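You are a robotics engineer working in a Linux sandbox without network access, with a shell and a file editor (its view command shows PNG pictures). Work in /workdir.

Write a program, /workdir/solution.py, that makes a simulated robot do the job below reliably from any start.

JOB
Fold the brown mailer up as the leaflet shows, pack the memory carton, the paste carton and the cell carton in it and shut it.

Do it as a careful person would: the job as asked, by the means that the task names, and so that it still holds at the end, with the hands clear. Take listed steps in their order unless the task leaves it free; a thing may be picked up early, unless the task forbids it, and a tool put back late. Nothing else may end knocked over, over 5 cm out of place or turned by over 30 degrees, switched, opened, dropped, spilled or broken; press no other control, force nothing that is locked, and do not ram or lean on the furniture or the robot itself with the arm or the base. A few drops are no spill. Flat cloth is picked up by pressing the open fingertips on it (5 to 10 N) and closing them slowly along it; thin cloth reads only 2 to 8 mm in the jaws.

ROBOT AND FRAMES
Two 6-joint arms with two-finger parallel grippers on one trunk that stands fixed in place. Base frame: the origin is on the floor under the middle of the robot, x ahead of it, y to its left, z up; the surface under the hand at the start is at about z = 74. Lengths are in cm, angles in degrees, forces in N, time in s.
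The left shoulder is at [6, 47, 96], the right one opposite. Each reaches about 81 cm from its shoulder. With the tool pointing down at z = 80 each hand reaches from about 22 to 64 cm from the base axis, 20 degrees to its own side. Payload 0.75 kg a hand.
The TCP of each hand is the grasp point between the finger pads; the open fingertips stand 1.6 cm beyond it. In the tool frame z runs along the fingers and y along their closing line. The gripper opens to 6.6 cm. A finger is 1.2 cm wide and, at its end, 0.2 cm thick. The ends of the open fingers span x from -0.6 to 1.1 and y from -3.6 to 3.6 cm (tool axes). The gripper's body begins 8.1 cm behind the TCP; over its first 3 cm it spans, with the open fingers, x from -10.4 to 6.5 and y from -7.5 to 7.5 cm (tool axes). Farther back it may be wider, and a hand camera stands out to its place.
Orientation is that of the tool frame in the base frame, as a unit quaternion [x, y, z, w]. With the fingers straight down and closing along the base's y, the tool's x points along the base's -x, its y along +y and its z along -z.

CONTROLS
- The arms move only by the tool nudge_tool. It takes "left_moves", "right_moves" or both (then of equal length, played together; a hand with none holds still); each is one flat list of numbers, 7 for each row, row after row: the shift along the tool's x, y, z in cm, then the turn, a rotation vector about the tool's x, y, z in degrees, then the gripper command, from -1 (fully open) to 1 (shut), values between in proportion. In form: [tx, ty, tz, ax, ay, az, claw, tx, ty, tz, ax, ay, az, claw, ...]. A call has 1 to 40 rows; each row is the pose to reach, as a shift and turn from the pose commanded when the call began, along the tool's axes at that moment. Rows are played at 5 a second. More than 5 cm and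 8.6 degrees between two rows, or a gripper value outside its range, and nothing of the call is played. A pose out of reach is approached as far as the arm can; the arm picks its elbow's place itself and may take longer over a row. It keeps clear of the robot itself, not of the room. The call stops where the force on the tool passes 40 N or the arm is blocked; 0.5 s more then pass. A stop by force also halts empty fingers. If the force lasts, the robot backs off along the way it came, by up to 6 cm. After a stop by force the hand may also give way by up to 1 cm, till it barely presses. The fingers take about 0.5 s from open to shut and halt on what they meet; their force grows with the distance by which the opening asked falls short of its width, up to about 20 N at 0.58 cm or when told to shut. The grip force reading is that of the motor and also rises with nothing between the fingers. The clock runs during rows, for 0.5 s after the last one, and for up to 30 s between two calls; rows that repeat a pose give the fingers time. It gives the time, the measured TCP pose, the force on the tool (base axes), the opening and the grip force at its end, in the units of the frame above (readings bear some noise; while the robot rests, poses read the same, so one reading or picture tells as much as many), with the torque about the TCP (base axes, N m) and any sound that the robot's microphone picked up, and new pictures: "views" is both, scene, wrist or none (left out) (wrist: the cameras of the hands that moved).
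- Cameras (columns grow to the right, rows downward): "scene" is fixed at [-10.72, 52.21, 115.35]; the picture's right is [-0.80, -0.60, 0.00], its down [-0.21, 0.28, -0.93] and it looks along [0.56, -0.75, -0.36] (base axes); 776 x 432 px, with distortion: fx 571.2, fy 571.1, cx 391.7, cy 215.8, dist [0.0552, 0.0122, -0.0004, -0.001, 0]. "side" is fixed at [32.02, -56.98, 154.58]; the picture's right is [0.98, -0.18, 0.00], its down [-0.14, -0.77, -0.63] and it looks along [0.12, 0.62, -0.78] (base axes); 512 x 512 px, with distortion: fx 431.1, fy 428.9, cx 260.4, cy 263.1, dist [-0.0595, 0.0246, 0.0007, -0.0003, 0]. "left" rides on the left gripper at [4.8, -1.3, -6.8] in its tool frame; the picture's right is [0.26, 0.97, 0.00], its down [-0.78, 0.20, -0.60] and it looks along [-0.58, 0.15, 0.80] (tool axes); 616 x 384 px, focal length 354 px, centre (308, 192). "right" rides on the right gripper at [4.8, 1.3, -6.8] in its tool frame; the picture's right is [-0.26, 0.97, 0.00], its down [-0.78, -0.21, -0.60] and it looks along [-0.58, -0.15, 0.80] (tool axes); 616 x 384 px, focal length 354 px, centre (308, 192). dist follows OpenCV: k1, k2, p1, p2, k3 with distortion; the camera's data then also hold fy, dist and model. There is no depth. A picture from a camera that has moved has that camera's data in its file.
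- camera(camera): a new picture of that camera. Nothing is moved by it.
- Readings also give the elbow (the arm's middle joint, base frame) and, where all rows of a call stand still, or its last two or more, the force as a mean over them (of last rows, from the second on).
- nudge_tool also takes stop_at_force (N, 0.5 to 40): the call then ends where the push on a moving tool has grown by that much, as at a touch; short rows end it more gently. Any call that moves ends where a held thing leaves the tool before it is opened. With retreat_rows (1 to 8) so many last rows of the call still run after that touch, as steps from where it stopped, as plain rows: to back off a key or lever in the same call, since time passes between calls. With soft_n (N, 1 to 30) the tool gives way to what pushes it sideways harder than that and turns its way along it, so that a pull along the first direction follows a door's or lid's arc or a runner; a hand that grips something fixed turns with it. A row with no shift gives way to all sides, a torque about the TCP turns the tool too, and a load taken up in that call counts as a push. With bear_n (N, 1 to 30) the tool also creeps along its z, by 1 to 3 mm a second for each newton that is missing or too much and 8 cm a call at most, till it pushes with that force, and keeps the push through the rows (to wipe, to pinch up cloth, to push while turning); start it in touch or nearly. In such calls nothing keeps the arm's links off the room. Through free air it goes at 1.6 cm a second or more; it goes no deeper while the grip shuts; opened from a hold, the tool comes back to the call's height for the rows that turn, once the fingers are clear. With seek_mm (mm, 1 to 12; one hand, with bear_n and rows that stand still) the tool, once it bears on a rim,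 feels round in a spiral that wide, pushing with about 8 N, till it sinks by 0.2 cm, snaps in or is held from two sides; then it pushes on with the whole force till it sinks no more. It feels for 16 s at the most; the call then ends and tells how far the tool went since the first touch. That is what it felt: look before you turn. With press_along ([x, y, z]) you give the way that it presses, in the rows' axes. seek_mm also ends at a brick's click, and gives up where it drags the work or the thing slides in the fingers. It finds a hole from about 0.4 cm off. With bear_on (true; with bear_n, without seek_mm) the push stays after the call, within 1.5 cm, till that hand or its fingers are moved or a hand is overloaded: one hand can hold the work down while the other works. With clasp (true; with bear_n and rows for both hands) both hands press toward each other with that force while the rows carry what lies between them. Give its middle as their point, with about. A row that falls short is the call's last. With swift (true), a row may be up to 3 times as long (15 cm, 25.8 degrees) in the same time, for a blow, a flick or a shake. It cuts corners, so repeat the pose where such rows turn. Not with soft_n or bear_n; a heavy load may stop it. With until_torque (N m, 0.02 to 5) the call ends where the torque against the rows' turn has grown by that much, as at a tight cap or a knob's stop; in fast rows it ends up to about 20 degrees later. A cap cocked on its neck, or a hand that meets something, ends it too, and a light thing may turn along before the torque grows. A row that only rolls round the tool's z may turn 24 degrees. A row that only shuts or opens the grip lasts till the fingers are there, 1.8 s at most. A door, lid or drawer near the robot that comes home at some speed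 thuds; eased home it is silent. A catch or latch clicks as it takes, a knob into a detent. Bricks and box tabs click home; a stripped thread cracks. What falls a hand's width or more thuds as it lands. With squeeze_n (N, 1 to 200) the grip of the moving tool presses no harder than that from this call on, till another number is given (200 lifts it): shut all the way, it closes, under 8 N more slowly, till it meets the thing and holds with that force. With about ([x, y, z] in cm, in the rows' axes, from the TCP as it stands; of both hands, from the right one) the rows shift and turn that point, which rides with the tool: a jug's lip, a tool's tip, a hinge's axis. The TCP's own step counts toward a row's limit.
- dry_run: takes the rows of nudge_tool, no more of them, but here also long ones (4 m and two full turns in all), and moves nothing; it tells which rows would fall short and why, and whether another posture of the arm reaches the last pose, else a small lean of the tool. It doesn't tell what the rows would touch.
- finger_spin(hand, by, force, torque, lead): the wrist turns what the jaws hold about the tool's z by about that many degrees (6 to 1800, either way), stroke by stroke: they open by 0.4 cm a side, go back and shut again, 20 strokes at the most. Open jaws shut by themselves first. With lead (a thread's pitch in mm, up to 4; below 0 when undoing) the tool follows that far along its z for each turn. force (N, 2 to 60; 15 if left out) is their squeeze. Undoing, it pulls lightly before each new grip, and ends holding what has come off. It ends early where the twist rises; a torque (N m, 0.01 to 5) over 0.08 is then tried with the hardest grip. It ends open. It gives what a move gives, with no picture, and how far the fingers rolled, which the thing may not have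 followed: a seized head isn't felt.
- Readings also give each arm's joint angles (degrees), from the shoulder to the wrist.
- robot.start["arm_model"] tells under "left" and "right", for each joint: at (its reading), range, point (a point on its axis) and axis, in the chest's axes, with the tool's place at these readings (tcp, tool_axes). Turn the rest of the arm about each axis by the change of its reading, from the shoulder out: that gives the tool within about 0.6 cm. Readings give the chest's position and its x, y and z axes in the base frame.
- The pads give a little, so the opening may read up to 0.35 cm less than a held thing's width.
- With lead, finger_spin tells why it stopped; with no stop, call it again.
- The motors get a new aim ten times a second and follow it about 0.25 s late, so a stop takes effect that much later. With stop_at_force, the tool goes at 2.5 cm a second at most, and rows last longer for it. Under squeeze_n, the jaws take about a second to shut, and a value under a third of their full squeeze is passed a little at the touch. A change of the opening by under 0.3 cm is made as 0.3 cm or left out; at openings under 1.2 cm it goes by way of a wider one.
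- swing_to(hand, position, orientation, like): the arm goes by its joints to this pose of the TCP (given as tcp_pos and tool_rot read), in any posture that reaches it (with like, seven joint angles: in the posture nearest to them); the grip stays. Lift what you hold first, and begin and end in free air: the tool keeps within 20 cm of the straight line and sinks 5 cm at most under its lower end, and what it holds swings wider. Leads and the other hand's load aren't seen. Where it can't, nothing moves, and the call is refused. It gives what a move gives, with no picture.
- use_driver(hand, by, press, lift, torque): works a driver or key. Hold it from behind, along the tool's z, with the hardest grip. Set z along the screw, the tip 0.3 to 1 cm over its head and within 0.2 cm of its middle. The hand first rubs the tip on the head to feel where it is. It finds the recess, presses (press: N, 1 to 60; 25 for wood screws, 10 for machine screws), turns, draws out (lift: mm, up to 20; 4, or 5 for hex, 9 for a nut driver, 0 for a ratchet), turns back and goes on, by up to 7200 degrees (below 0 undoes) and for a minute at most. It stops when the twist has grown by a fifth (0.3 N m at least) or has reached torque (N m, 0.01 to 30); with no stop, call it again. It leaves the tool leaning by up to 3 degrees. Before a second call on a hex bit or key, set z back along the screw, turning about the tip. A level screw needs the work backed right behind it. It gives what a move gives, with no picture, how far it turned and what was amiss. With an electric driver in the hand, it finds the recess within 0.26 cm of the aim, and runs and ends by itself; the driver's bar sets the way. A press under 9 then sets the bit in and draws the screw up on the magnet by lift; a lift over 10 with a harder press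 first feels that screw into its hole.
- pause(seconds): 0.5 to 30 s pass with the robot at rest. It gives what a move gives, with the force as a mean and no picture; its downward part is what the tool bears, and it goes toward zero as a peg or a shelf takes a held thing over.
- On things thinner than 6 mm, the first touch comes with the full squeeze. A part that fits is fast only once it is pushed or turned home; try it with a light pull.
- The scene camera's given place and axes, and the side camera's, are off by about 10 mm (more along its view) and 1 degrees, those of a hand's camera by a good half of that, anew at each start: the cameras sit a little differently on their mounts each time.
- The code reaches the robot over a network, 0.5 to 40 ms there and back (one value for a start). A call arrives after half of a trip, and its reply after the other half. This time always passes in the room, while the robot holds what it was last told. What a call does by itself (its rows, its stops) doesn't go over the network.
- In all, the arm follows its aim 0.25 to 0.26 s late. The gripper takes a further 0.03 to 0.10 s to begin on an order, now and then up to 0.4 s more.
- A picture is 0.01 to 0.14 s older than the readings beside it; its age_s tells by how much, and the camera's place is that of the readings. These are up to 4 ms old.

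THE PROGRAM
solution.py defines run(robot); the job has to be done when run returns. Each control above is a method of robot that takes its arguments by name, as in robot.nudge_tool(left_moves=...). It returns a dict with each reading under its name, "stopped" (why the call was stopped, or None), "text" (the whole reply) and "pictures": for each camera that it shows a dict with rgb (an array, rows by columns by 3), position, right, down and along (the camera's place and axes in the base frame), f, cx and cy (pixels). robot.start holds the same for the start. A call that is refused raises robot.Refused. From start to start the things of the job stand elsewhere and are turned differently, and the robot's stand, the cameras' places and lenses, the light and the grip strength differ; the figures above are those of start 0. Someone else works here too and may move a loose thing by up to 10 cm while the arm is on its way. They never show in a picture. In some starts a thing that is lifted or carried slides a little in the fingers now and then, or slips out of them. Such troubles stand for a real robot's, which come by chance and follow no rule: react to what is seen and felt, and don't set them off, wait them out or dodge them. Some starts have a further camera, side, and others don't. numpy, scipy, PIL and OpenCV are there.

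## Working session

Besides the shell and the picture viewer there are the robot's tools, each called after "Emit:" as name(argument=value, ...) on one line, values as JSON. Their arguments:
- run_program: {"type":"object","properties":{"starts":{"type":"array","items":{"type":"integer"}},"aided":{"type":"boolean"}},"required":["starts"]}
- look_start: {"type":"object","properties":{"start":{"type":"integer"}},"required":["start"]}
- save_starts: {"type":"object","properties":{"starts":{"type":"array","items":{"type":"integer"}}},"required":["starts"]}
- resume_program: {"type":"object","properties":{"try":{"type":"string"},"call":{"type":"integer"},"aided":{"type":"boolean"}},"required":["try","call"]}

Start 0 reads:
time_s: 0.0
left_tcp_pos: [32.15, 14.73, 106.09]
left_tool_rot: [0.001, 1.0, 0.007, -0.005]
left_wrist_force: [-0.2, 0.3, 0.2]
left_wrist_torque: [0.0, -0.01, -0.01]
left_grip_width: 6.6
left_gripper_force: 0.0
left_joint angles: [51.0, 11.8, 0.0, 74.6, 0.0, 94.7, 50.8]
left_elbow: [13.48, 37.7, 124.19]
right_tcp_pos: [31.05, -16.91, 106.68]
right_tool_rot: [-0.002, 1.0, -0.005, -0.003]
right_wrist_force: [0.3, -0.1, 0.1]
right_wrist_torque: [-0.06, 0.03, 0.02]
right_grip_width: 6.6
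right_gripper_force: 0.1
right_joint angles: [50.3, 6.8, 0.0, 80.3, 0.0, 93.7, 50.0]
right_elbow: [11.98, -39.7, 125.12]
chest position: [0.0, 0.01, 96.02]
chest axes: [[1.0, 0.0, 0.0], [0.0, 1.0, 0.0], [0.0, 0.0, 1.0]]
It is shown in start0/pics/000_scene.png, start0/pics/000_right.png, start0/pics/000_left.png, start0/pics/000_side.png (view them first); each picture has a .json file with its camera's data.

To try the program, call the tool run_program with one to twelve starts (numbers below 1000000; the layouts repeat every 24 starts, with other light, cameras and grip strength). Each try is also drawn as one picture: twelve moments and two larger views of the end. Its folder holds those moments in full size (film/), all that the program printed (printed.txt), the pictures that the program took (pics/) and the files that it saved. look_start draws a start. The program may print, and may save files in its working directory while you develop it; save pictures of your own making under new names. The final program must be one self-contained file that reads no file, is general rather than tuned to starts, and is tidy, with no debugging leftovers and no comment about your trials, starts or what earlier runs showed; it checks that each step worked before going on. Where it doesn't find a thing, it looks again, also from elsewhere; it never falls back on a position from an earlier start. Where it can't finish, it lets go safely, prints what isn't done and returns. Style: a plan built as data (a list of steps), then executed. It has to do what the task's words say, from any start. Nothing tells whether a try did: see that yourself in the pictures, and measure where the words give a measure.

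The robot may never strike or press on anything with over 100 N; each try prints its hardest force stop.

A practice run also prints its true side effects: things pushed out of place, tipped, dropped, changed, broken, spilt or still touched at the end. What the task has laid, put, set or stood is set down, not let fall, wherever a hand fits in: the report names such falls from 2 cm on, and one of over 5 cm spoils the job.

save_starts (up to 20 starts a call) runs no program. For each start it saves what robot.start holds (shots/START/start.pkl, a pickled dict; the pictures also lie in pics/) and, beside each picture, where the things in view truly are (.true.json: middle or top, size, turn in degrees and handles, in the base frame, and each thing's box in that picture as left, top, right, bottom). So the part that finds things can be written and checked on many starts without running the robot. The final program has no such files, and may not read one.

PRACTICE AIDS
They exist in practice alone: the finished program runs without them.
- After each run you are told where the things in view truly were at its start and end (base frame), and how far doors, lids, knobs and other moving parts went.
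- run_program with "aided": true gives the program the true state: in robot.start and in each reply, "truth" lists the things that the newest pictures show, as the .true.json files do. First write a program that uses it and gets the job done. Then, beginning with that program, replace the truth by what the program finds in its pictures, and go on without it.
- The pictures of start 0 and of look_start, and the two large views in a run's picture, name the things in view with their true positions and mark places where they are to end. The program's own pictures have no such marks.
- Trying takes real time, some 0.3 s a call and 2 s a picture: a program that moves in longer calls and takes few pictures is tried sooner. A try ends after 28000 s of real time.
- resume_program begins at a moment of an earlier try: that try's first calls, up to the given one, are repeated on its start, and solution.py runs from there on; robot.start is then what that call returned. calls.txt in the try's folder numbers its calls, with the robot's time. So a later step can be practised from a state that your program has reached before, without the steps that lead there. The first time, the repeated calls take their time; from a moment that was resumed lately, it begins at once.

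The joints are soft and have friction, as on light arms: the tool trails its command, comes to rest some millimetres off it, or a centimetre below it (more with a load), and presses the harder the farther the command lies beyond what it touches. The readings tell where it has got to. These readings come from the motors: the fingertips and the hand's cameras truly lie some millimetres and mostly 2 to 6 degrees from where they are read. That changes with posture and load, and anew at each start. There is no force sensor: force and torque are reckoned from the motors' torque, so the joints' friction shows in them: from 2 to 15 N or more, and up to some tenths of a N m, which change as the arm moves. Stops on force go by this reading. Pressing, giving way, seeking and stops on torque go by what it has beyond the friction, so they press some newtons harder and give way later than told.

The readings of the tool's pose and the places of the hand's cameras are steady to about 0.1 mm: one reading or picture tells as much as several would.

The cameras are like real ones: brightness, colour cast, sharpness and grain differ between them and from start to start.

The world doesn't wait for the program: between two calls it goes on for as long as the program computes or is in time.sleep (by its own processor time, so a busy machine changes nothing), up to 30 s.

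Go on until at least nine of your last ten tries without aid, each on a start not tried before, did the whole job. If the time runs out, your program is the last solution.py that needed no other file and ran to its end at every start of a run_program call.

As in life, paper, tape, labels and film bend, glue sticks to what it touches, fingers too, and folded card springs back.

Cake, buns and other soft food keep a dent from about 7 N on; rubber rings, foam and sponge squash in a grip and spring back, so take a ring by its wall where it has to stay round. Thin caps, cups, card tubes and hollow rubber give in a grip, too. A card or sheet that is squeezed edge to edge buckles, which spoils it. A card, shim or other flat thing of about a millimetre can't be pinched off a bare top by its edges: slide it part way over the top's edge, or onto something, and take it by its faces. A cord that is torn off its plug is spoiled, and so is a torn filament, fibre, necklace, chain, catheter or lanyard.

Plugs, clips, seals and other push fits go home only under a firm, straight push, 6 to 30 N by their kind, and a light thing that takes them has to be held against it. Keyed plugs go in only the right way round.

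```bash
cd /workdir; ls -laR . | head -50; cat start0/pics/*.json; nproc; free -g; python3 -c "import sys, numpy, scipy, cv2, PIL; print(sys.version, numpy.__version__, scipy.__version__, cv2.__version__, PIL.__version__)"
```

```text
.:
total 16
drwxr-xr-x  4 agent agent 4096 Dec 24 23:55 .
drwxr-xr-x 22 root  root  4096 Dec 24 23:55 ..
drwxr-xr-x  2 agent agent 4096 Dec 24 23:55 pics
drwxr-xr-x  3 agent agent 4096 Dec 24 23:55 start0

./pics:
total 8
drwxr-xr-x 2 agent agent 4096 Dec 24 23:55 .
drwxr-xr-x 4 agent agent 4096 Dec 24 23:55 ..

./start0:
total 12
drwxr-xr-x 3 agent agent 4096 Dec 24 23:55 .
drwxr-xr-x 4 agent agent 4096 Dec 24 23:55 ..
drwxr-xr-x 2 agent agent 4096 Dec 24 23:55 pics

./start0/pics:
total 1464
drwxr-xr-x 2 agent agent   4096 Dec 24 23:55 .
drwxr-xr-x 3 agent agent   4096 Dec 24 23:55 ..
-rw-r--r-- 1 agent agent    194 Jan  1  1970 000_left.json
-rw-r--r-- 1 agent agent 344970 Jan  1  1970 000_left.png
-rw-r--r-- 1 agent agent    197 Jan  1  1970 000_right.json
-rw-r--r-- 1 agent agent 346505 Jan  1  1970 000_right.png
-rw-r--r-- 1 agent agent    276 Jan  1  1970 000_scene.json
-rw-r--r-- 1 agent agent 425139 Jan  1  1970 000_scene.png
-rw-r--r-- 1 agent agent    275 Jan  1  1970 000_side.json
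-rw-r--r-- 1 agent agent 350534 Jan  1  1970 000_side.png
{"position": [27.5, 13.36, 112.87], "right": [-0.2536, 0.9671, 0.0149], "down": [0.7818, 0.1958, 0.5919], "along": [0.5696, 0.1618, -0.8059], "f": 354.4, "cx": 308.0, "cy": 192.0, "age_s": 0.05}{"position": [26.3, -15.66, 113.53], "right": [0.2527, 0.9674, -0.0128], "down": [0.7807, -0.1961, 0.5934], "along": [0.5716, -0.1599, -0.8048], "f": 354.4, "cx": 308.0, "cy": 192.0, "age_s": 0.03}{"position": [-10.72, 52.21, 115.35], "right": [-0.7996, -0.6005, 0.0], "down": [-0.2139, 0.2848, -0.9344], "along": [0.5611, -0.7472, -0.3562], "f": 571.2, "cx": 391.7, "cy": 215.8, "fy": 571.1, "dist": [0.0552, 0.0122, -0.0004, -0.001, 0], "model": "radial", "age_s": 0.033}{"position": [32.02, -56.98, 154.58], "right": [0.983, -0.1836, 0.0], "down": [-0.1429, -0.7651, -0.6279], "along": [0.1153, 0.6172, -0.7783], "f": 431.1, "cx": 260.4, "cy": 263.1, "fy": 428.9, "dist": [-0.0595, 0.0246, 0.0007, -0.0003, 0], "model": "radial", "age_s": 0.025}2
               total        used        free      shared  buff/cache   available
Mem:               3           0           3           0           0           3
Swap:              0           0           0
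3.13.15 (main, Aug  5 2026, 12:25:43) [GCC 15.3.0] 2.3.5 1.16.1 4.12.0 12.3.0
```

View /workdir/start0/pics/000_scene.png

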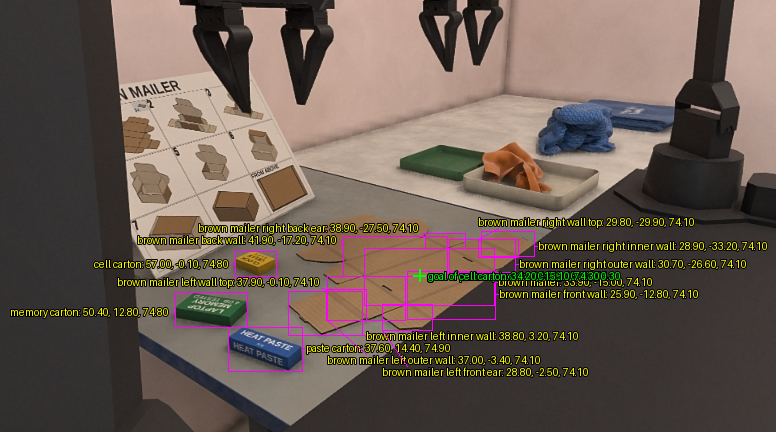

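View /workdir/start0/pics/000_right.png

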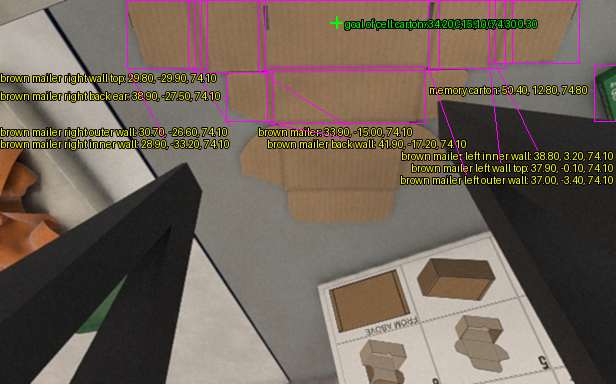

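View /workdir/start0/pics/000_left.png

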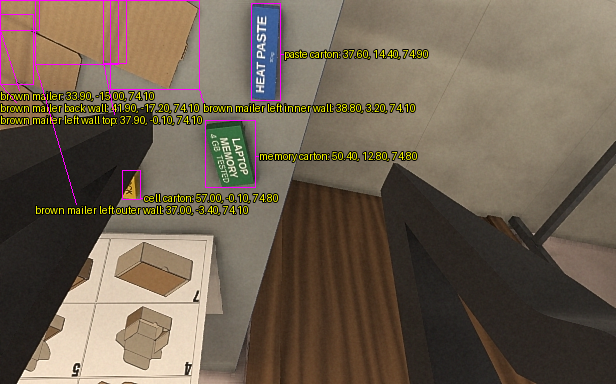

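View /workdir/start0/pics/000_side.png

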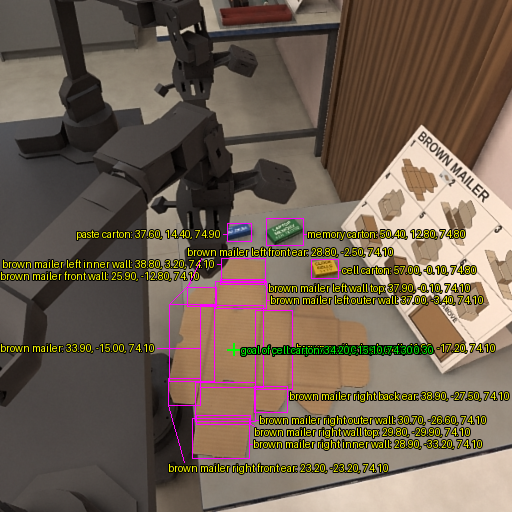

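Emit:
save_starts(starts=[0,1,2,3,4,5,6,7,8,9,10,11])

```text
shots/0: start.pkl, pics/000_scene.true.json, pics/000_right.true.json, pics/000_left.true.json, pics/000_side.true.json
shots/1: start.pkl, pics/000_scene.true.json, pics/000_right.true.json, pics/000_left.true.json, pics/000_side.true.json
shots/2: start.pkl, pics/000_scene.true.json, pics/000_right.true.json, pics/000_left.true.json, pics/000_side.true.json
shots/3: start.pkl, pics/000_scene.true.json, pics/000_right.true.json, pics/000_left.true.json, pics/000_side.true.json
shots/4: start.pkl, pics/000_scene.true.json, pics/000_right.true.json, pics/000_left.true.json, pics/000_side.true.json
shots/5: start.pkl, pics/000_scene.true.json, pics/000_right.true.json, pics/000_left.true.json, pics/000_side.true.json
shots/6: start.pkl, pics/000_scene.true.json, pics/000_right.true.json, pics/000_left.true.json, pics/000_side.true.json
shots/7: start.pkl, pics/000_scene.true.json, pics/000_right.true.json, pics/000_left.true.json, pics/000_side.true.json
shots/8: start.pkl, pics/000_scene.true.json, pics/000_right.true.json, pics/000_left.true.json, pics/000_side.true.json
shots/9: start.pkl, pics/000_scene.true.json, pics/000_right.true.json, pics/000_left.true.json, pics/000_side.true.json
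shots/10: start.pkl, pics/000_scene.true.json, pics/000_right.true.json, pics/000_left.true.json, pics/000_side.true.json
shots/11: start.pkl, pics/000_scene.true.json, pics/000_right.true.json, pics/000_left.true.json, pics/000_side.true.json
```

Emit:
save_starts(starts=[12,13,14,15,16,17,18,19,20,21,22,23])

```text
shots/12: start.pkl, pics/000_scene.true.json, pics/000_right.true.json, pics/000_left.true.json, pics/000_side.true.json
shots/13: start.pkl, pics/000_scene.true.json, pics/000_right.true.json, pics/000_left.true.json, pics/000_side.true.json
shots/14: start.pkl, pics/000_scene.true.json, pics/000_right.true.json, pics/000_left.true.json, pics/000_side.true.json
shots/15: start.pkl, pics/000_scene.true.json, pics/000_right.true.json, pics/000_left.true.json, pics/000_side.true.json
shots/16: start.pkl, pics/000_scene.true.json, pics/000_right.true.json, pics/000_left.true.json, pics/000_side.true.json
shots/17: start.pkl, pics/000_scene.true.json, pics/000_right.true.json, pics/000_left.true.json, pics/000_side.true.json
shots/18: start.pkl, pics/000_scene.true.json, pics/000_right.true.json, pics/000_left.true.json, pics/000_side.true.json
shots/19: start.pkl, pics/000_scene.true.json, pics/000_right.true.json, pics/000_left.true.json, pics/000_side.true.json
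shots/20: start.pkl, pics/000_scene.true.json, pics/000_right.true.json, pics/000_left.true.json, pics/000_side.true.json
shots/21: start.pkl, pics/000_scene.true.json, pics/000_right.true.json, pics/000_left.true.json, pics/000_side.true.json
shots/22: start.pkl, pics/000_scene.true.json, pics/000_right.true.json, pics/000_left.true.json, pics/000_side.true.json
shots/23: start.pkl, pics/000_scene.true.json, pics/000_right.true.json, pics/000_left.true.json, pics/000_side.true.json
```

```bash
cd /workdir; ls shots/0 shots/0/pics; cat shots/0/pics/000_side.true.json; echo; python3 -c "
import pickle
d=pickle.load(open('shots/0/start.pkl','rb'))
for k,v in d.items():
    if k=='pictures':
        for c,p in v.items(): print(c,{kk:(vv if kk!='rgb' else vv.shape) for kk,vv in p.items()})
    else: print(k,':',v)
"
```

```text
shots/0:
pics
start.pkl

shots/0/pics:
000_left.json
000_left.png
000_left.true.json
000_right.json
000_right.png
000_right.true.json
000_scene.json
000_scene.png
000_scene.true.json
000_side.json
000_side.png
000_side.true.json
{"time_s": 0.0, "things": [{"name": "brown mailer", "centre": [33.9, -15.0, 74.1], "size": [17.6, 10.3, 0.3], "yaw": -105.0, "tilt": 0, "foot_top_z": [74.0, 74.3], "box": [200, 305, 263, 387]}, {"name": "memory carton", "centre": [50.4, 12.8, 74.8], "size": [8.2, 4.2, 1.6], "yaw": 21.0, "tilt": 0, "foot_top_z": [74.0, 75.6], "box": [266, 218, 303, 245]}, {"name": "brown mailer inside", "top": [34.2, -15.1, 74.3], "size": [13.2, 7.6], "yaw": -105.0}, {"name": "paste carton", "centre": [37.6, 14.4, 74.9], "size": [9.0, 2.6, 1.8], "yaw": -171.0, "tilt": 0, "foot_top_z": [74.0, 75.8], "box": [227, 223, 251, 241]}, {"name": "cell carton", "centre": [57.0, -0.1, 74.8], "size": [5.2, 3.6, 1.6], "yaw": 2.0, "tilt": 0, "foot_top_z":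 [74.0, 75.6], "box": [311, 259, 338, 278]}, {"name": "brown mailer front wall", "centre": [25.9, -12.8, 74.1], "moves": "turns", "axis": [0.26, 0.96, 0.0], "pivot": [28.9, -13.6, 74.1], "now": 0.0, "shut_open": [90.0, 0.0], "box": [169, 304, 214, 381]}, {"name": "brown mailer right outer wall", "centre": [30.7, -26.6, 74.1], "moves": "turns", "axis": [-0.96, 0.26, 0.0], "pivot": [31.5, -23.5, 74.1], "now": -0.0, "shut_open": [90.0, 0.0], "box": [195, 382, 255, 421]}, {"name": "brown mailer right front ear", "centre": [23.2, -23.2, 74.1], "handles": [[23.1, -25.0, 74.1]], "moves": "turns", "axis": [-0.96, 0.26, 0.0], "pivot": [23.5, -21.0, 74.1], "now": -0.0, "shut_open": [90.0, 0.0], "box": [168, 378, 200, 405]}, {"name": "brown mailer back wall", "centre": [41.9, -17.2, 74.1], "moves": "turns", "axis": [-0.26, -0.96, 0.0], "pivot": [38.8, -16.4, 74.1], "now": -0.0, "shut_open": [90.0, 0.0], "box": [255, 310, 292, 389]}, {"name": "brown mailer left inner wall", "centre": [38.8, 3.2, 74.1], "handles": [[39.4, 5.5, 74.1]], "moves": "turns", "axis": [0.96, -0.26, 0.0], "pivot": [38.0, 0.2, 74.1], "now": -0.0, "shut_open": [90.0, 0.0], "box": [221, 258, 265, 282]}, {"name": "brown mailer right wall top", "centre": [29.8, -29.9, 74.1], "moves": "turns", "axis": [-0.96, 0.26, 0.0], "pivot": [29.9, -29.6, 74.1], "now": -0.0, "shut_open": [90.0, 0.0], "box": [196, 415, 250, 424]}, {"name": "brown mailer right back ear", "centre": [38.9, -27.5, 74.1], "handles": [[38.1, -29.1, 74.1]], "moves": "turns", "axis": [-0.96, 0.26, 0.0], "pivot": [39.7, -25.4, 74.1], "now": 0.0, "shut_open": [90.0, 0.0], "box": [254, 386, 287, 412]}, {"name": "brown mailer left wall top", "centre": [37.9, -0.1, 74.1], "moves": "turns", "axis": [0.96, -0.26, 0.0], "pivot": [37.8, -0.4, 74.1], "now": -0.0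, "shut_open": [90.0, 0.0], "box": [220, 279, 264, 284]}, {"name": "brown mailer left outer wall", "centre": [37.0, -3.4, 74.1], "moves": "turns", "axis": [0.96, -0.26, 0.0], "pivot": [36.2, -6.5, 74.1], "now": -0.0, "shut_open": [90.0, 0.0], "box": [215, 281, 266, 308]}, {"name": "brown mailer left front ear", "centre": [28.8, -2.5, 74.1], "handles": [[29.6, -1.0, 74.1]], "moves": "turns", "axis": [0.96, -0.26, 0.0], "pivot": [28.0, -4.6, 74.1], "now": -0.0, "shut_open": [90.0, 0.0], "box": [187, 287, 216, 306]}, {"name": "brown mailer right inner wall", "centre": [28.9, -33.2, 74.1], "handles": [[28.3, -35.5, 74.1]], "moves": "turns", "axis": [-0.96, 0.26, 0.0], "pivot": [29.7, -30.3, 74.1], "now": -0.0, "shut_open": [90.0, 0.0], "box": [192, 418, 249, 458]}]}
stopped : None
text : time_s: 0.0
left_tcp_pos: [32.15, 14.73, 106.09]
left_tool_rot: [0.001, 1.0, 0.007, -0.005]
left_wrist_force: [-0.2, 0.3, 0.2]
left_wrist_torque: [0.0, -0.01, -0.01]
left_grip_width: 6.6
left_gripper_force: 0.0
left_joint angles: [51.0, 11.8, 0.0, 74.6, 0.0, 94.7, 50.8]
left_elbow: [13.48, 37.7, 124.19]
right_tcp_pos: [31.05, -16.91, 106.68]
right_tool_rot: [-0.002, 1.0, -0.005, -0.003]
right_wrist_force: [0.3, -0.1, 0.1]
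right_wrist_torque: [-0.06, 0.03, 0.02]
right_grip_width: 6.6
right_gripper_force: 0.1
right_joint angles: [50.3, 6.8, 0.0, 80.3, 0.0, 93.7, 50.0]
right_elbow: [11.98, -39.7, 125.12]
chest position: [0.0, 0.01, 96.02]
chest axes: [[1.0, 0.0, 0.0], [0.0, 1.0, 0.0], [0.0, 0.0, 1.0]]
time_s : 0.0
left_tcp_pos : [32.15, 14.73, 106.09]
left_tool_rot : [0.001, 1.0, 0.007, -0.005]
left_wrist_force : [-0.2, 0.3, 0.2]
left_wrist_torque : [0.0, -0.01, -0.01]
left_grip_width : 6.6
left_gripper_force : 0.0
left_joint angles : [51.0, 11.8, 0.0, 74.6, 0.0, 94.7, 50.8]
left_elbow : [13.48, 37.7, 124.19]
right_tcp_pos : [31.05, -16.91, 106.68]
right_tool_rot : [-0.002, 1.0, -0.005, -0.003]
right_wrist_force : [0.3, -0.1, 0.1]
right_wrist_torque : [-0.06, 0.03, 0.02]
right_grip_width : 6.6
right_gripper_force : 0.1
right_joint angles : [50.3, 6.8, 0.0, 80.3, 0.0, 93.7, 50.0]
right_elbow : [11.98, -39.7, 125.12]
chest position : [0.0, 0.01, 96.02]
chest axes : [[1.0, 0.0, 0.0], [0.0, 1.0, 0.0], [0.0, 0.0, 1.0]]
scene {'position': array([-10.72,  52.21, 115.35]), 'right': array([-0.7996, -0.6005,  0.    ]), 'down': array([-0.2139,  0.2848, -0.9344]), 'along': array([ 0.5611, -0.7472, -0.3562]), 'f': 571.2, 'cx': 391.7, 'cy': 215.8, 'fy': 571.1, 'dist': array([ 0.0552,  0.0122, -0.0004, -0.001 ,  0.    ]), 'model': 'radial', 'age_s': 0.033, 'rgb': (432, 776, 3)}
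right {'position': array([ 26.3 , -15.66, 113.53]), 'right': array([ 0.2527,  0.9674, -0.0128]), 'down': array([ 0.7807, -0.1961,  0.5934]), 'along': array([ 0.5716, -0.1599, -0.8048]), 'f': 354.4, 'cx': 308.0, 'cy': 192.0, 'age_s': 0.03, 'rgb': (384, 616, 3)}
left {'position': array([ 27.5 ,  13.36, 112.87]), 'right': array([-0.2536,  0.9671,  0.0149]), 'down': array([0.7818, 0.1958, 0.5919]), 'along': array([ 0.5696,  0.1618, -0.8059]), 'f': 354.4, 'cx': 308.0, 'cy': 192.0, 'age_s': 0.05, 'rgb': (384, 616, 3)}
side {'position': array([ 32.02, -56.98, 154.58]), 'right': array([ 0.983 , -0.1836,  0.    ]), 'down': array([-0.1429, -0.7651, -0.6279]), 'along': array([ 0.1153,  0.6172, -0.7783]), 'f': 431.1, 'cx': 260.4, 'cy': 263.1, 'fy': 428.9, 'dist': array([-0.0595,  0.0246,  0.0007, -0.0003,  0.    ]), 'model': 'radial', 'age_s': 0.025, 'rgb': (512, 512, 3)}
arm_model : {'left': {'at': [51.02, 11.78, 0.0, 74.57, -0.04, 94.66, 50.82], 'range': [[-175.0, 175.0], [-104.0, 70.0], [0.0, 0.0], [2.0, 178.0], [-175.0, 175.0], [-105.0, 126.0], [-175.0, 175.0]], 'point': [[6.0, 47.0, -4.81], [6.0, 47.0, 0.0], [6.0, 47.0, 0.0], [13.52, 37.71, 28.15], [26.08, 22.19, 29.42], [32.35, 14.43, 30.06], [32.24, 14.58, 19.59]], 'axis': [[0.0, 0.0, -1.0], [0.7773, 0.6291, 0.0], [0.0, 0.0, 0.0], [0.7773, 0.6291, 0.0], [-0.6278, 0.7758, -0.0636], [0.7773, 0.6291, 0.0006], [0.0107, -0.0142, 0.9998]], 'slides': [False, False, False, False, False, False, False], 'tcp': [32.15, 14.72, 10.09], 'tool_axes': [[-0.9999, 0.0026, 0.0099], [0.0027, 0.9999, 0.0141], [-0.0099, 0.0142, -0.9999]]}, 'right': {'at': [50.26, 6.76, 0.0, 80.26, -0.01, 93.75, 50.04], 'range': [[-175.0, 175.0], [-104.0, 70.0], [0.0, 0.0], [2.0, 178.0], [-175.0, 175.0], [-105.0, 126.0], [-175.0, 175.0]], 'point': [[6.0, -47.0, -4.8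], [6.0, -47.0, 0.0], [6.0, -47.0, 0.0], [12.04, -39.74, 29.09], [24.8, -24.38, 30.13], [31.19, -16.7, 30.65], [31.1, -16.81, 20.18]], 'axis': [[0.0, 0.0, 1.0], [-0.769, 0.6392, 0.0], [0.0, 0.0, 0.0], [-0.769, 0.6392, 0.0], [0.6384, 0.768, 0.052], [-0.769, 0.6392, -0.0002], [-0.0084, -0.0104, -0.9999]], 'slides': [False, False, False, False, False, False, False], 'tcp': [31.03, -16.91, 10.68], 'tool_axes': [[-1.0, -0.0031, 0.0076], [-0.0032, 0.9999, -0.0104], [-0.0076, -0.0104, -0.9999]]}}
```

```bash
cd /workdir; cat > /tmp/a.py <<'E'
import json,pickle,glob
import numpy as np
for s in range(24):
    T={}
    for f in glob.glob(f'shots/{s}/pics/*.true.json'):
        for t in json.load(open(f))['things']: T[t['name']]=t
    d=pickle.load(open(f'shots/{s}/start.pkl','rb'))
    print(s,list(d['pictures']),d['chest position'], d['left_tcp_pos'], d['right_tcp_pos'], d['arm_model']['left']['point'][1])
    for n in ['brown mailer','brown mailer inside','memory carton','paste carton','cell carton']:
        t=T.get(n)
        if t: print('   ',n,t.get('centre',t.get('top')),t['size'],t['yaw'])
    print('    ',[n for n in T if 'mailer' not in n and 'carton' not in n], len(T))
E
python3 /tmp/a.py
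```

```text
0 ['scene', 'right', 'left', 'side'] [0.0, 0.01, 96.02] [32.15, 14.73, 106.09] [31.05, -16.91, 106.68] [6.0, 47.0, 0.0]
    brown mailer [33.9, -15.0, 74.1] [17.6, 10.3, 0.3] -105.0
    brown mailer inside [34.2, -15.1, 74.3] [13.2, 7.6] -105.0
    memory carton [50.4, 12.8, 74.8] [8.2, 4.2, 1.6] 21.0
    paste carton [37.6, 14.4, 74.9] [9.0, 2.6, 1.8] -171.0
    cell carton [57.0, -0.1, 74.8] [5.2, 3.6, 1.6] 2.0
     [] 16
1 ['scene', 'right', 'left', 'side'] [0.02, -0.0, 96.0] [36.82, 19.62, 103.13] [33.69, -10.12, 97.39] [6.0, 47.0, 0.0]
    brown mailer [43.4, -10.5, 74.1] [17.6, 10.3, 0.3] -129.0
    brown mailer inside [43.7, -10.8, 74.3] [13.2, 7.6] -129.0
    memory carton [35.7, 13.8, 74.8] [8.2, 4.2, 1.6] 108.0
    paste carton [42.3, 14.1, 74.9] [9.0, 2.6, 1.8] -86.0
    cell carton [62.2, 12.4, 74.8] [5.2, 3.6, 1.6] -88.0
     [] 16
2 ['scene', 'right', 'left', 'side'] [-0.01, -0.02, 96.0] [33.65, 10.65, 101.67] [35.62, -21.71, 104.99] [6.0, 47.0, 0.0]
    brown mailer [34.8, -22.5, 74.1] [17.6, 10.3, 0.3] -91.0
    brown mailer inside [35.2, -22.6, 74.3] [13.2, 7.6] -91.0
    memory carton [36.5, 15.2, 74.8] [8.2, 4.2, 1.6] 180.0
    paste carton [40.3, 4.2, 74.9] [9.0, 2.6, 1.8] 103.0
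    cell carton [53.6, 3.8, 74.8] [5.2, 3.6, 1.6] -54.0
     [] 16
3 ['scene', 'right', 'left', 'side'] [-0.01, -0.01, 96.01] [40.05, 19.37, 98.58] [27.16, -9.78, 105.54] [6.0, 47.0, 0.0]
    brown mailer [41.8, -16.0, 74.1] [17.6, 10.3, 0.3] 123.0
    brown mailer inside [41.4, -16.2, 74.3] [13.2, 7.6] 123.0
    memory carton [35.2, 18.8, 74.8] [8.2, 4.2, 1.6] -90.0
    paste carton [58.5, 9.2, 74.9] [9.0, 2.6, 1.8] -135.0
    cell carton [46.0, 19.9, 74.8] [5.2, 3.6, 1.6] -157.0
     [] 16
4 ['scene', 'right', 'left', 'side'] [0.01, -0.0, 96.01] [34.19, 8.8, 104.09] [36.42, -20.34, 101.31] [6.0, 47.0, 0.0]
    brown mailer [40.5, -23.2, 74.1] [17.6, 10.3, 0.3] -99.0
    brown mailer inside [40.9, -23.2, 74.3] [13.2, 7.6] -99.0
    memory carton [37.0, 11.1, 74.8] [8.2, 4.2, 1.6] -165.0
    paste carton [47.3, 9.4, 74.9] [9.0, 2.6, 1.8] -87.0
    cell carton [57.4, 3.4, 74.8] [5.2, 3.6, 1.6] -112.0
     [] 16
5 ['scene', 'right', 'left', 'side'] [0.02, 0.0, 96.0] [31.47, 15.9, 102.79] [32.56, -13.51, 102.48] [6.0, 47.0, 0.0]
    brown mailer [40.8, -9.3, 74.1] [17.6, 10.3, 0.3] -173.0
    brown mailer inside [40.8, -9.7, 74.3] [13.2, 7.6] -173.0
    memory carton [60.7, 5.8, 74.8] [8.2, 4.2, 1.6] -107.0
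    paste carton [38.6, 7.6, 74.9] [9.0, 2.6, 1.8] -23.0
    cell carton [47.5, 10.9, 74.8] [5.2, 3.6, 1.6] -94.0
     [] 16
6 ['scene', 'right', 'left', 'side'] [0.0, -0.0, 96.02] [37.74, 17.67, 97.64] [38.05, -16.99, 98.27] [6.0, 47.0, 0.0]
    brown mailer [37.9, -13.3, 74.1] [17.6, 10.3, 0.3] -108.0
    brown mailer inside [38.3, -13.5, 74.3] [13.2, 7.6] -108.0
    memory carton [40.0, 20.3, 74.8] [8.2, 4.2, 1.6] 137.0
    paste carton [57.8, 10.0, 74.9] [9.0, 2.6, 1.8] 21.0
    cell carton [49.0, 12.3, 74.8] [5.2, 3.6, 1.6] 95.0
     [] 16
7 ['scene', 'right', 'left', 'side'] [-0.01, -0.0, 95.97] [28.52, -2.98, 94.36] [38.69, -35.26, 97.24] [6.0, 47.0, 0.0]
    brown mailer [37.2, -32.1, 74.1] [17.6, 10.3, 0.3] -80.0
    brown mailer inside [37.6, -32.0, 74.3] [13.2, 7.6] -80.0
    memory carton [27.0, 2.5, 74.8] [8.2, 4.2, 1.6] 147.0
    paste carton [38.1, -2.0, 74.9] [9.0, 2.6, 1.8] -87.0
    cell carton [55.1, -9.4, 74.8] [5.2, 3.6, 1.6] 73.0
     [] 16
8 ['scene', 'right', 'left', 'side'] [-0.01, 0.01, 96.0] [31.68, 15.61, 102.74] [37.69, -17.74, 100.7] [6.0, 47.0, 0.0]
    brown mailer [37.8, -13.6, 74.1] [17.6, 10.3, 0.3] -85.0
    brown mailer inside [38.2, -13.6, 74.3] [13.2, 7.6] -85.0
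    memory carton [38.1, 17.8, 74.8] [8.2, 4.2, 1.6] 6.0
    paste carton [49.8, 16.1, 74.9] [9.0, 2.6, 1.8] -78.0
    cell carton [64.2, 16.3, 74.8] [5.2, 3.6, 1.6] 175.0
     [] 16
9 ['scene', 'right', 'left', 'side'] [0.01, 0.01, 96.01] [35.1, 1.99, 98.11] [42.57, -38.72, 104.61] [6.0, 47.0, 0.0]
    brown mailer [45.4, -26.7, 74.1] [17.6, 10.3, 0.3] -97.0
    brown mailer inside [45.8, -26.8, 74.3] [13.2, 7.6] -97.0
    memory carton [30.1, 1.6, 74.8] [8.2, 4.2, 1.6] 68.0
    paste carton [41.4, 2.6, 74.9] [9.0, 2.6, 1.8] 59.0
    cell carton [50.4, 9.8, 74.8] [5.2, 3.6, 1.6] -113.0
     [] 16
10 ['scene', 'right', 'left', 'side'] [-0.01, 0.0, 96.0] [34.32, 8.07, 103.31] [47.3, -34.77, 97.7] [6.0, 47.0, 0.0]
    brown mailer [46.0, -24.5, 74.1] [17.6, 10.3, 0.3] -164.0
    brown mailer inside [46.1, -24.9, 74.3] [13.2, 7.6] -164.0
    memory carton [61.0, 12.3, 74.8] [8.2, 4.2, 1.6] -118.0
    paste carton [46.4, 11.6, 74.9] [9.0, 2.6, 1.8] -71.0
    cell carton [47.5, 1.3, 74.8] [5.2, 3.6, 1.6] 152.0
     [] 16
11 ['scene', 'right', 'left', 'side'] [-0.01, 0.01, 96.01] [28.87, 0.92, 107.4] [43.64, -35.04, 103.66] [6.0, 47.0, 0.0]
    brown mailer [45.0, -25.1, 74.1] [17.6, 10.3, 0.3] -153.0
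    brown mailer inside [45.2, -25.5, 74.3] [13.2, 7.6] -153.0
    memory carton [25.7, -5.9, 74.8] [8.2, 4.2, 1.6] 119.0
    paste carton [36.5, 3.0, 74.9] [9.0, 2.6, 1.8] -98.0
    cell carton [48.9, -0.4, 74.8] [5.2, 3.6, 1.6] 79.0
     [] 16
12 ['scene', 'right', 'left', 'side'] [0.01, -0.02, 96.0] [34.68, 6.25, 99.87] [31.18, -16.68, 106.95] [6.0, 47.0, 0.0]
    brown mailer [41.9, -22.4, 74.1] [17.6, 10.3, 0.3] -95.0
    brown mailer inside [42.3, -22.4, 74.3] [13.2, 7.6] -95.0
    memory carton [41.4, 11.7, 74.8] [8.2, 4.2, 1.6] -48.0
    paste carton [55.4, 4.1, 74.9] [9.0, 2.6, 1.8] 132.0
    cell carton [51.9, 14.2, 74.8] [5.2, 3.6, 1.6] 36.0
     [] 16
13 ['scene', 'right', 'left', 'side'] [0.01, -0.01, 96.02] [28.73, 2.74, 106.52] [32.31, -35.55, 100.4] [6.0, 47.0, 0.0]
    brown mailer [34.8, -31.0, 74.1] [17.6, 10.3, 0.3] -99.0
    brown mailer inside [35.2, -31.1, 74.3] [13.2, 7.6] -99.0
    memory carton [36.7, -1.4, 74.8] [8.2, 4.2, 1.6] -50.0
    paste carton [55.8, -3.4, 74.9] [9.0, 2.6, 1.8] 89.0
    cell carton [46.1, -6.4, 74.8] [5.2, 3.6, 1.6] -87.0
     [] 16
14 ['scene', 'right', 'left', 'side'] [-0.02, 0.01, 96.0] [34.21, 8.36, 98.17] [37.76, -25.36, 97.8] [6.0, 47.0, 0.0]
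    brown mailer [36.5, -20.7, 74.1] [17.6, 10.3, 0.3] -107.0
    brown mailer inside [36.9, -20.8, 74.3] [13.2, 7.6] -107.0
    memory carton [55.8, 7.4, 74.8] [8.2, 4.2, 1.6] -156.0
    paste carton [32.6, 12.8, 74.9] [9.0, 2.6, 1.8] -129.0
    cell carton [44.5, 12.0, 74.8] [5.2, 3.6, 1.6] 44.0
     [] 16
15 ['scene', 'right', 'left', 'side'] [0.01, 0.01, 96.01] [28.81, 1.73, 106.49] [39.87, -39.95, 105.35] [6.0, 47.0, 0.0]
    brown mailer [41.4, -34.8, 74.1] [17.6, 10.3, 0.3] -9.0
    brown mailer inside [41.5, -34.4, 74.3] [13.2, 7.6] -9.0
    memory carton [55.9, -1.8, 74.8] [8.2, 4.2, 1.6] -12.0
    paste carton [37.5, 3.6, 74.9] [9.0, 2.6, 1.8] -156.0
    cell carton [25.9, -9.2, 74.8] [5.2, 3.6, 1.6] -34.0
     [] 16
16 ['scene', 'right', 'left', 'side'] [-0.0, -0.0, 96.0] [38.27, 16.42, 97.81] [27.76, -7.7, 107.44] [6.0, 47.0, 0.0]
    brown mailer [45.2, -9.4, 74.1] [17.6, 10.3, 0.3] 149.0
    brown mailer inside [45.0, -9.7, 74.3] [13.2, 7.6] 149.0
    memory carton [37.0, 24.3, 74.8] [8.2, 4.2, 1.6] -66.0
    paste carton [32.1, 13.5, 74.9] [9.0, 2.6, 1.8] 53.0
    cell carton [57.6, 15.1, 74.8] [5.2, 3.6, 1.6] 92.0
     [] 16
17 ['scene', 'right', 'left', 'side'] [-0.02, 0.01, 95.99] [34.24, 8.27, 102.16] [31.12, -16.72, 106.95] [6.0, 47.0, 0.0]
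    brown mailer [42.1, -22.7, 74.1] [17.6, 10.3, 0.3] -80.0
    brown mailer inside [42.5, -22.6, 74.3] [13.2, 7.6] -80.0
    memory carton [35.8, 12.0, 74.8] [8.2, 4.2, 1.6] -34.0
    paste carton [51.5, 11.0, 74.9] [9.0, 2.6, 1.8] -12.0
    cell carton [50.1, -2.4, 74.8] [5.2, 3.6, 1.6] 62.0
     [] 16
18 ['scene', 'right', 'left', 'side'] [0.0, -0.0, 95.99] [28.82, 1.54, 106.08] [42.49, -42.6, 98.99] [6.0, 47.0, 0.0]
    brown mailer [35.2, -33.4, 74.1] [17.6, 10.3, 0.3] -154.0
    brown mailer inside [35.3, -33.8, 74.3] [13.2, 7.6] -154.0
    memory carton [30.4, -6.1, 74.8] [8.2, 4.2, 1.6] 165.0
    paste carton [38.1, 3.7, 74.9] [9.0, 2.6, 1.8] -128.0
    cell carton [55.1, -6.4, 74.8] [5.2, 3.6, 1.6] 76.0
     [] 16
19 ['scene', 'right', 'left', 'side'] [0.02, 0.01, 96.02] [27.53, 8.75, 107.04] [36.79, -19.64, 98.86] [6.0, 47.0, 0.0]
    brown mailer [51.7, -24.4, 74.1] [17.6, 10.3, 0.3] 143.0
    brown mailer inside [51.4, -24.7, 74.3] [13.2, 7.6] 143.0
    memory carton [53.4, 5.1, 74.8] [8.2, 4.2, 1.6] -64.0
    paste carton [38.9, 13.2, 74.9] [9.0, 2.6, 1.8] -138.0
    cell carton [30.7, 5.0, 74.8] [5.2, 3.6, 1.6] 108.0
     [] 16
20 ['scene', 'right', 'left', 'side'] [0.01, 0.01, 96.0] [37.79, 23.8, 104.88] [34.04, -9.04, 101.37] [6.0, 47.0, 0.0]
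    brown mailer [34.5, -7.5, 74.1] [17.6, 10.3, 0.3] -103.0
    brown mailer inside [34.9, -7.6, 74.3] [13.2, 7.6] -103.0
    memory carton [42.7, 19.2, 74.8] [8.2, 4.2, 1.6] -171.0
    paste carton [67.5, 13.2, 74.9] [9.0, 2.6, 1.8] 131.0
    cell carton [48.7, 9.3, 74.8] [5.2, 3.6, 1.6] 88.0
     [] 16
21 ['scene', 'right', 'left', 'side'] [0.01, -0.0, 96.01] [39.65, 59.77, 93.39] [33.44, -39.79, 98.95] [6.0, 47.0, 0.0]
    brown mailer [37.4, -30.7, 74.1] [17.6, 10.3, 0.3] -78.0
    brown mailer inside [37.8, -30.6, 74.3] [13.2, 7.6] -78.0
    memory carton [28.0, -1.7, 74.8] [8.2, 4.2, 1.6] 27.0
    paste carton [51.2, -3.7, 74.9] [9.0, 2.6, 1.8] 102.0
    cell carton [59.6, -4.8, 74.8] [5.2, 3.6, 1.6] -177.0
     [] 16
22 ['scene', 'right', 'left', 'side'] [-0.01, 0.0, 96.01] [28.27, 5.77, 106.9] [36.36, -20.51, 104.37] [6.0, 47.0, 0.0]
    brown mailer [54.2, -21.3, 74.1] [17.6, 10.3, 0.3] 150.0
    brown mailer inside [54.0, -21.6, 74.3] [13.2, 7.6] 150.0
    memory carton [50.5, -0.1, 74.8] [8.2, 4.2, 1.6] -12.0
    paste carton [46.5, 9.6, 74.9] [9.0, 2.6, 1.8] 168.0
    cell carton [58.7, 13.4, 74.8] [5.2, 3.6, 1.6] 2.0
     [] 16
23 ['scene', 'right', 'left', 'side'] [-0.0, 0.0, 95.97] [28.81, 1.48, 104.99] [36.01, -37.58, 99.19] [6.0, 47.0, 0.0]
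    brown mailer [34.5, -32.5, 74.1] [17.6, 10.3, 0.3] -47.0
    brown mailer inside [34.8, -32.3, 74.3] [13.2, 7.6] -47.0
    memory carton [31.2, -0.6, 74.8] [8.2, 4.2, 1.6] -110.0
    paste carton [43.3, -6.1, 74.9] [9.0, 2.6, 1.8] 170.0
    cell carton [57.6, -6.8, 74.8] [5.2, 3.6, 1.6] -112.0
     [] 16
```

```bash
cd /workdir; cat > /tmp/b.py <<'E'
import pickle,cv2,numpy as np
for cam,sz in [('side',(400,400)),('scene',(520,290)),('right',(520,324)),('left',(520,324))]:
    ims=[]
    for s in range(12):
        d=pickle.load(open(f'shots/{s}/start.pkl','rb'))
        im=cv2.resize(d['pictures'][cam]['rgb'][:,:,::-1],sz,interpolation=cv2.INTER_AREA)
        cv2.putText(im,str(s),(5,20),0,0.7,(0,255,255),2)
        ims.append(im)
    n=4 if cam=='side' else 3
    cv2.imwrite(f'/tmp/m_{cam}.png',np.vstack([np.hstack(ims[i:i+n]) for i in range(0,12,n)]))
E
python3 /tmp/b.py
```

```text
(no output)
```

View /tmp/m_side.png

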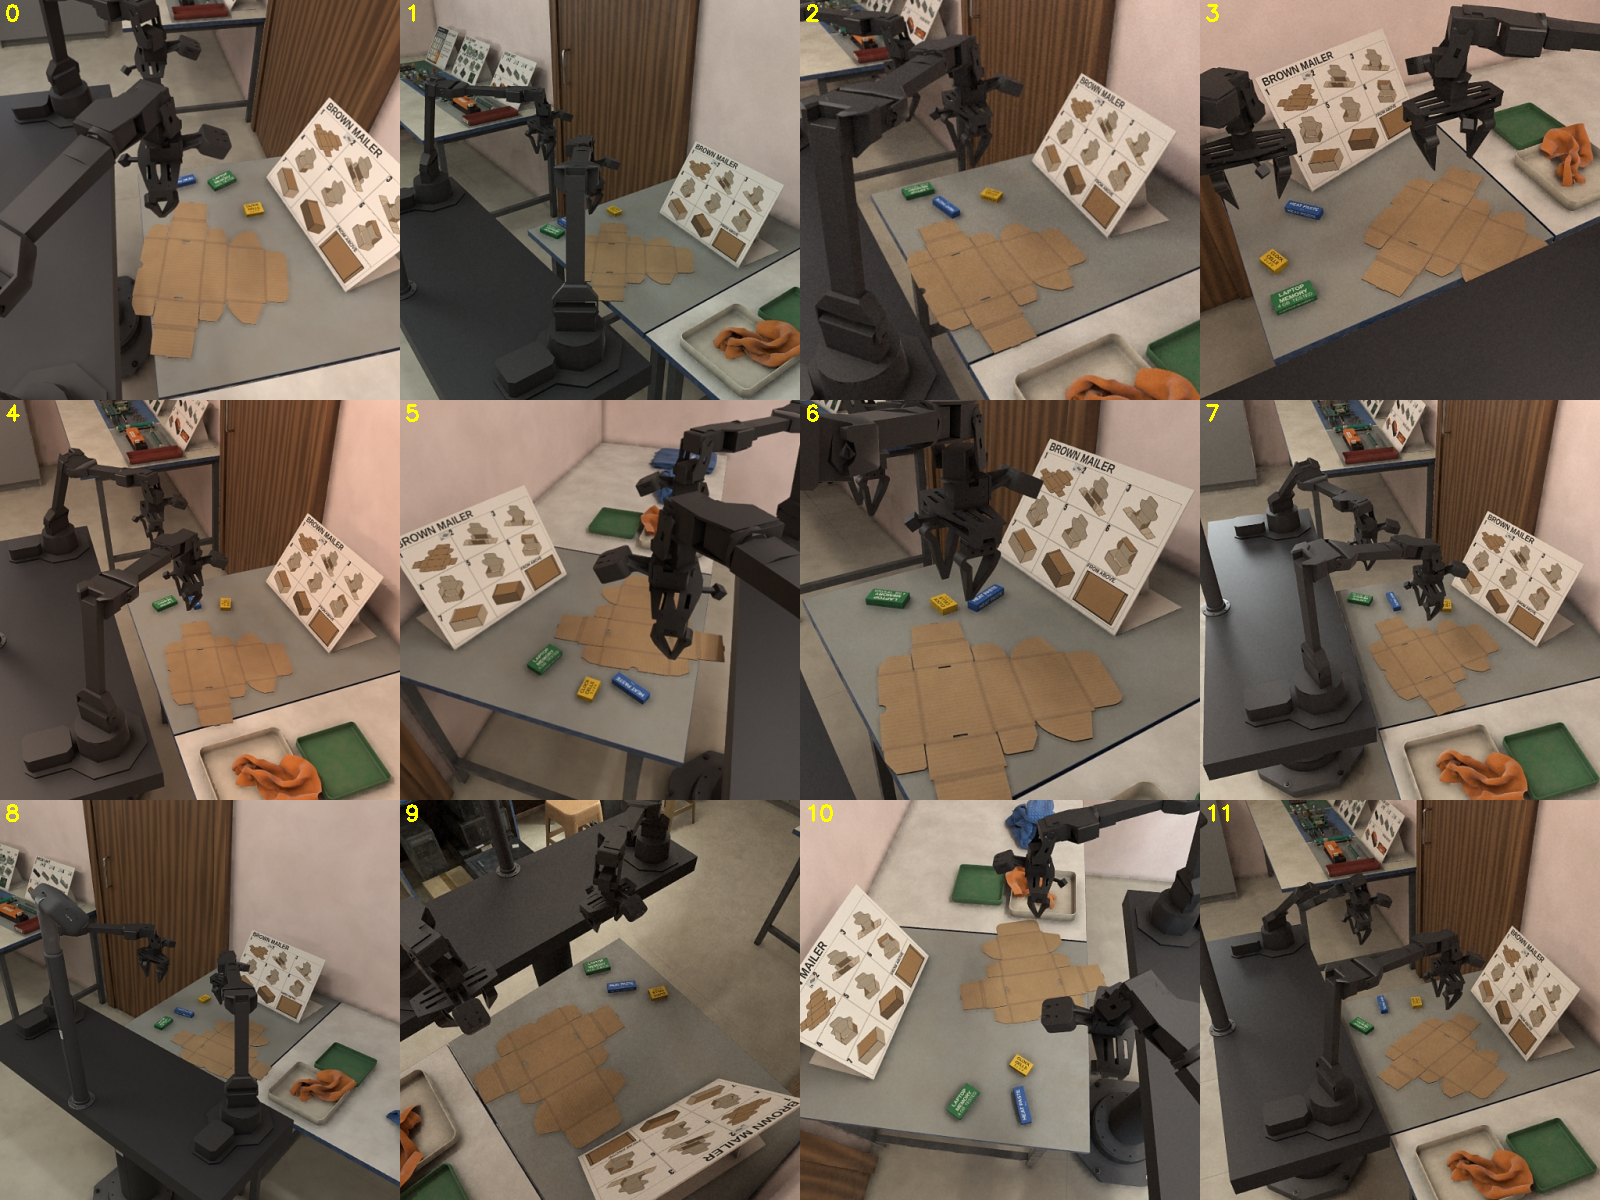

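View /tmp/m_scene.png

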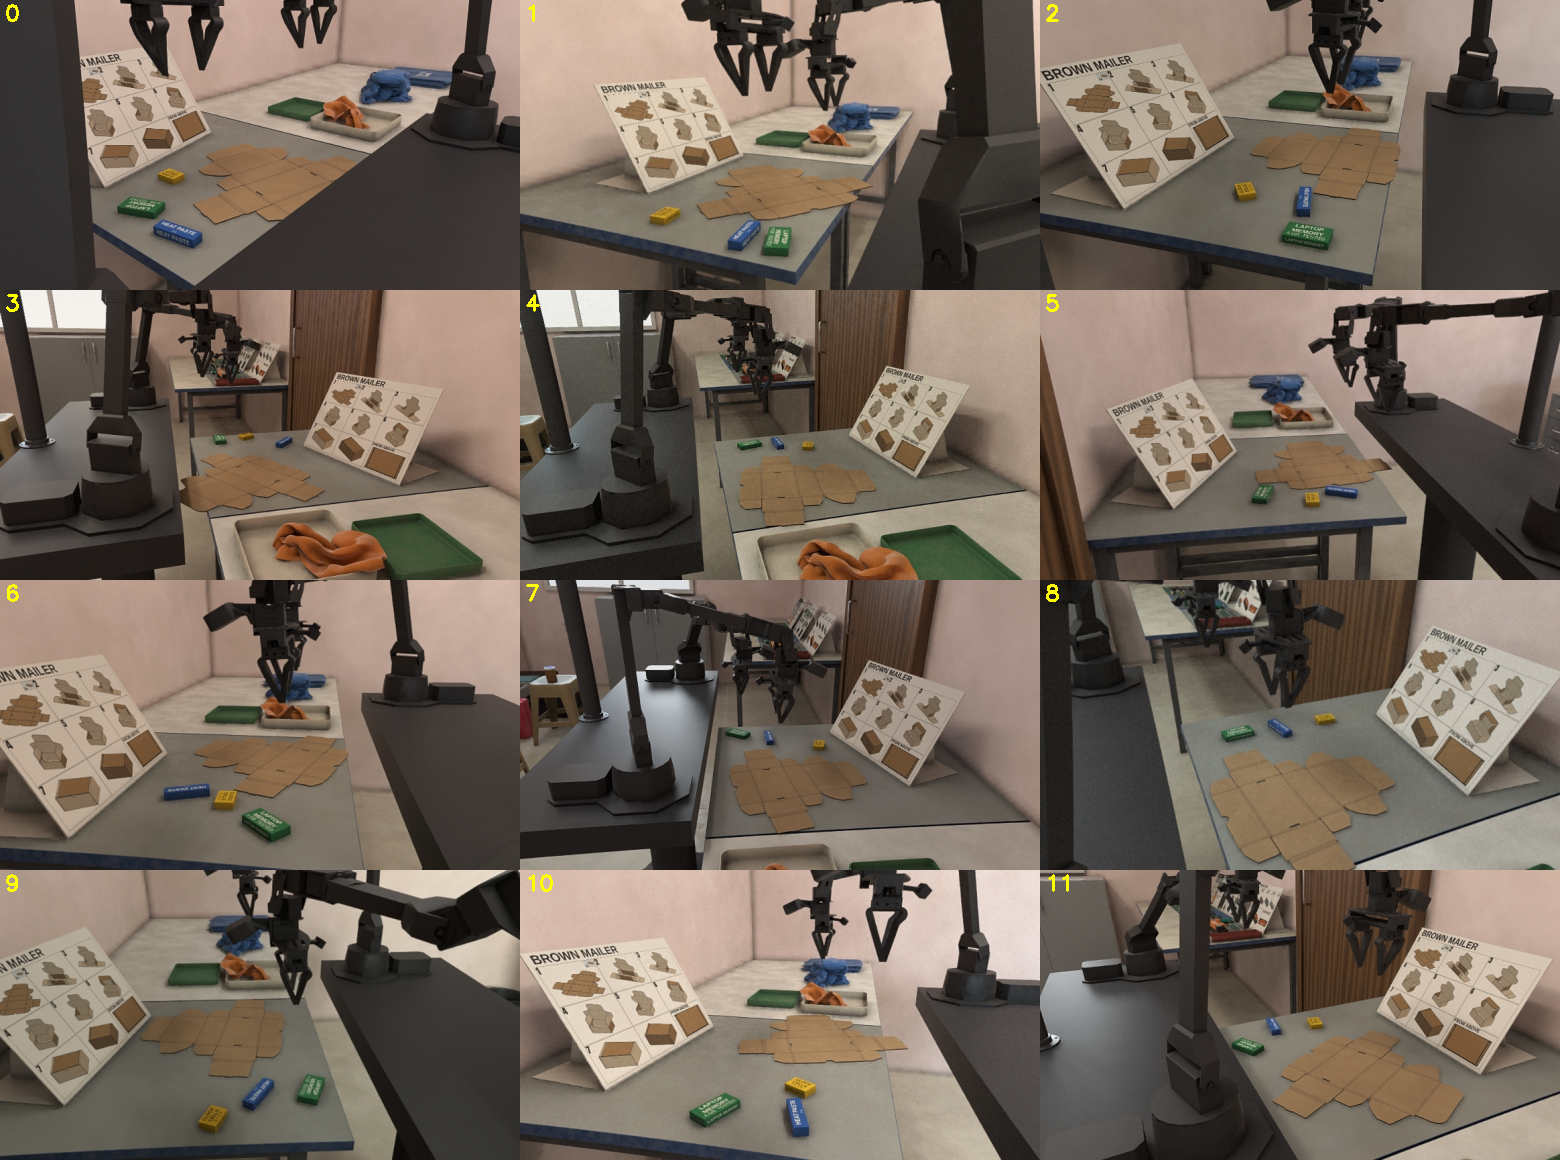

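```bash
cd /workdir; cat > /tmp/c.py <<'E'
import pickle,cv2,numpy as np
ims=[]
for s in range(12,24):
    d=pickle.load(open(f'shots/{s}/start.pkl','rb'))
    im=cv2.resize(d['pictures']['side']['rgb'][:,:,::-1],(400,400),interpolation=cv2.INTER_AREA)
    cv2.putText(im,str(s),(5,20),0,0.7,(0,255,255),2)
    ims.append(im)
n=4
cv2.imwrite(f'/tmp/m_side.png',np.vstack([np.hstack(ims[i:i+n]) for i in range(0,12,n)]))
d=pickle.load(open(f'shots/6/start.pkl','rb'))
cv2.imwrite('/tmp/s6.png',cv2.resize(d['pictures']['side']['rgb'][:,:,::-1],None,fx=2.5,fy=2.5,interpolation=cv2.INTER_CUBIC))
E
python3 /tmp/c.py
```

```text
(no output)
```

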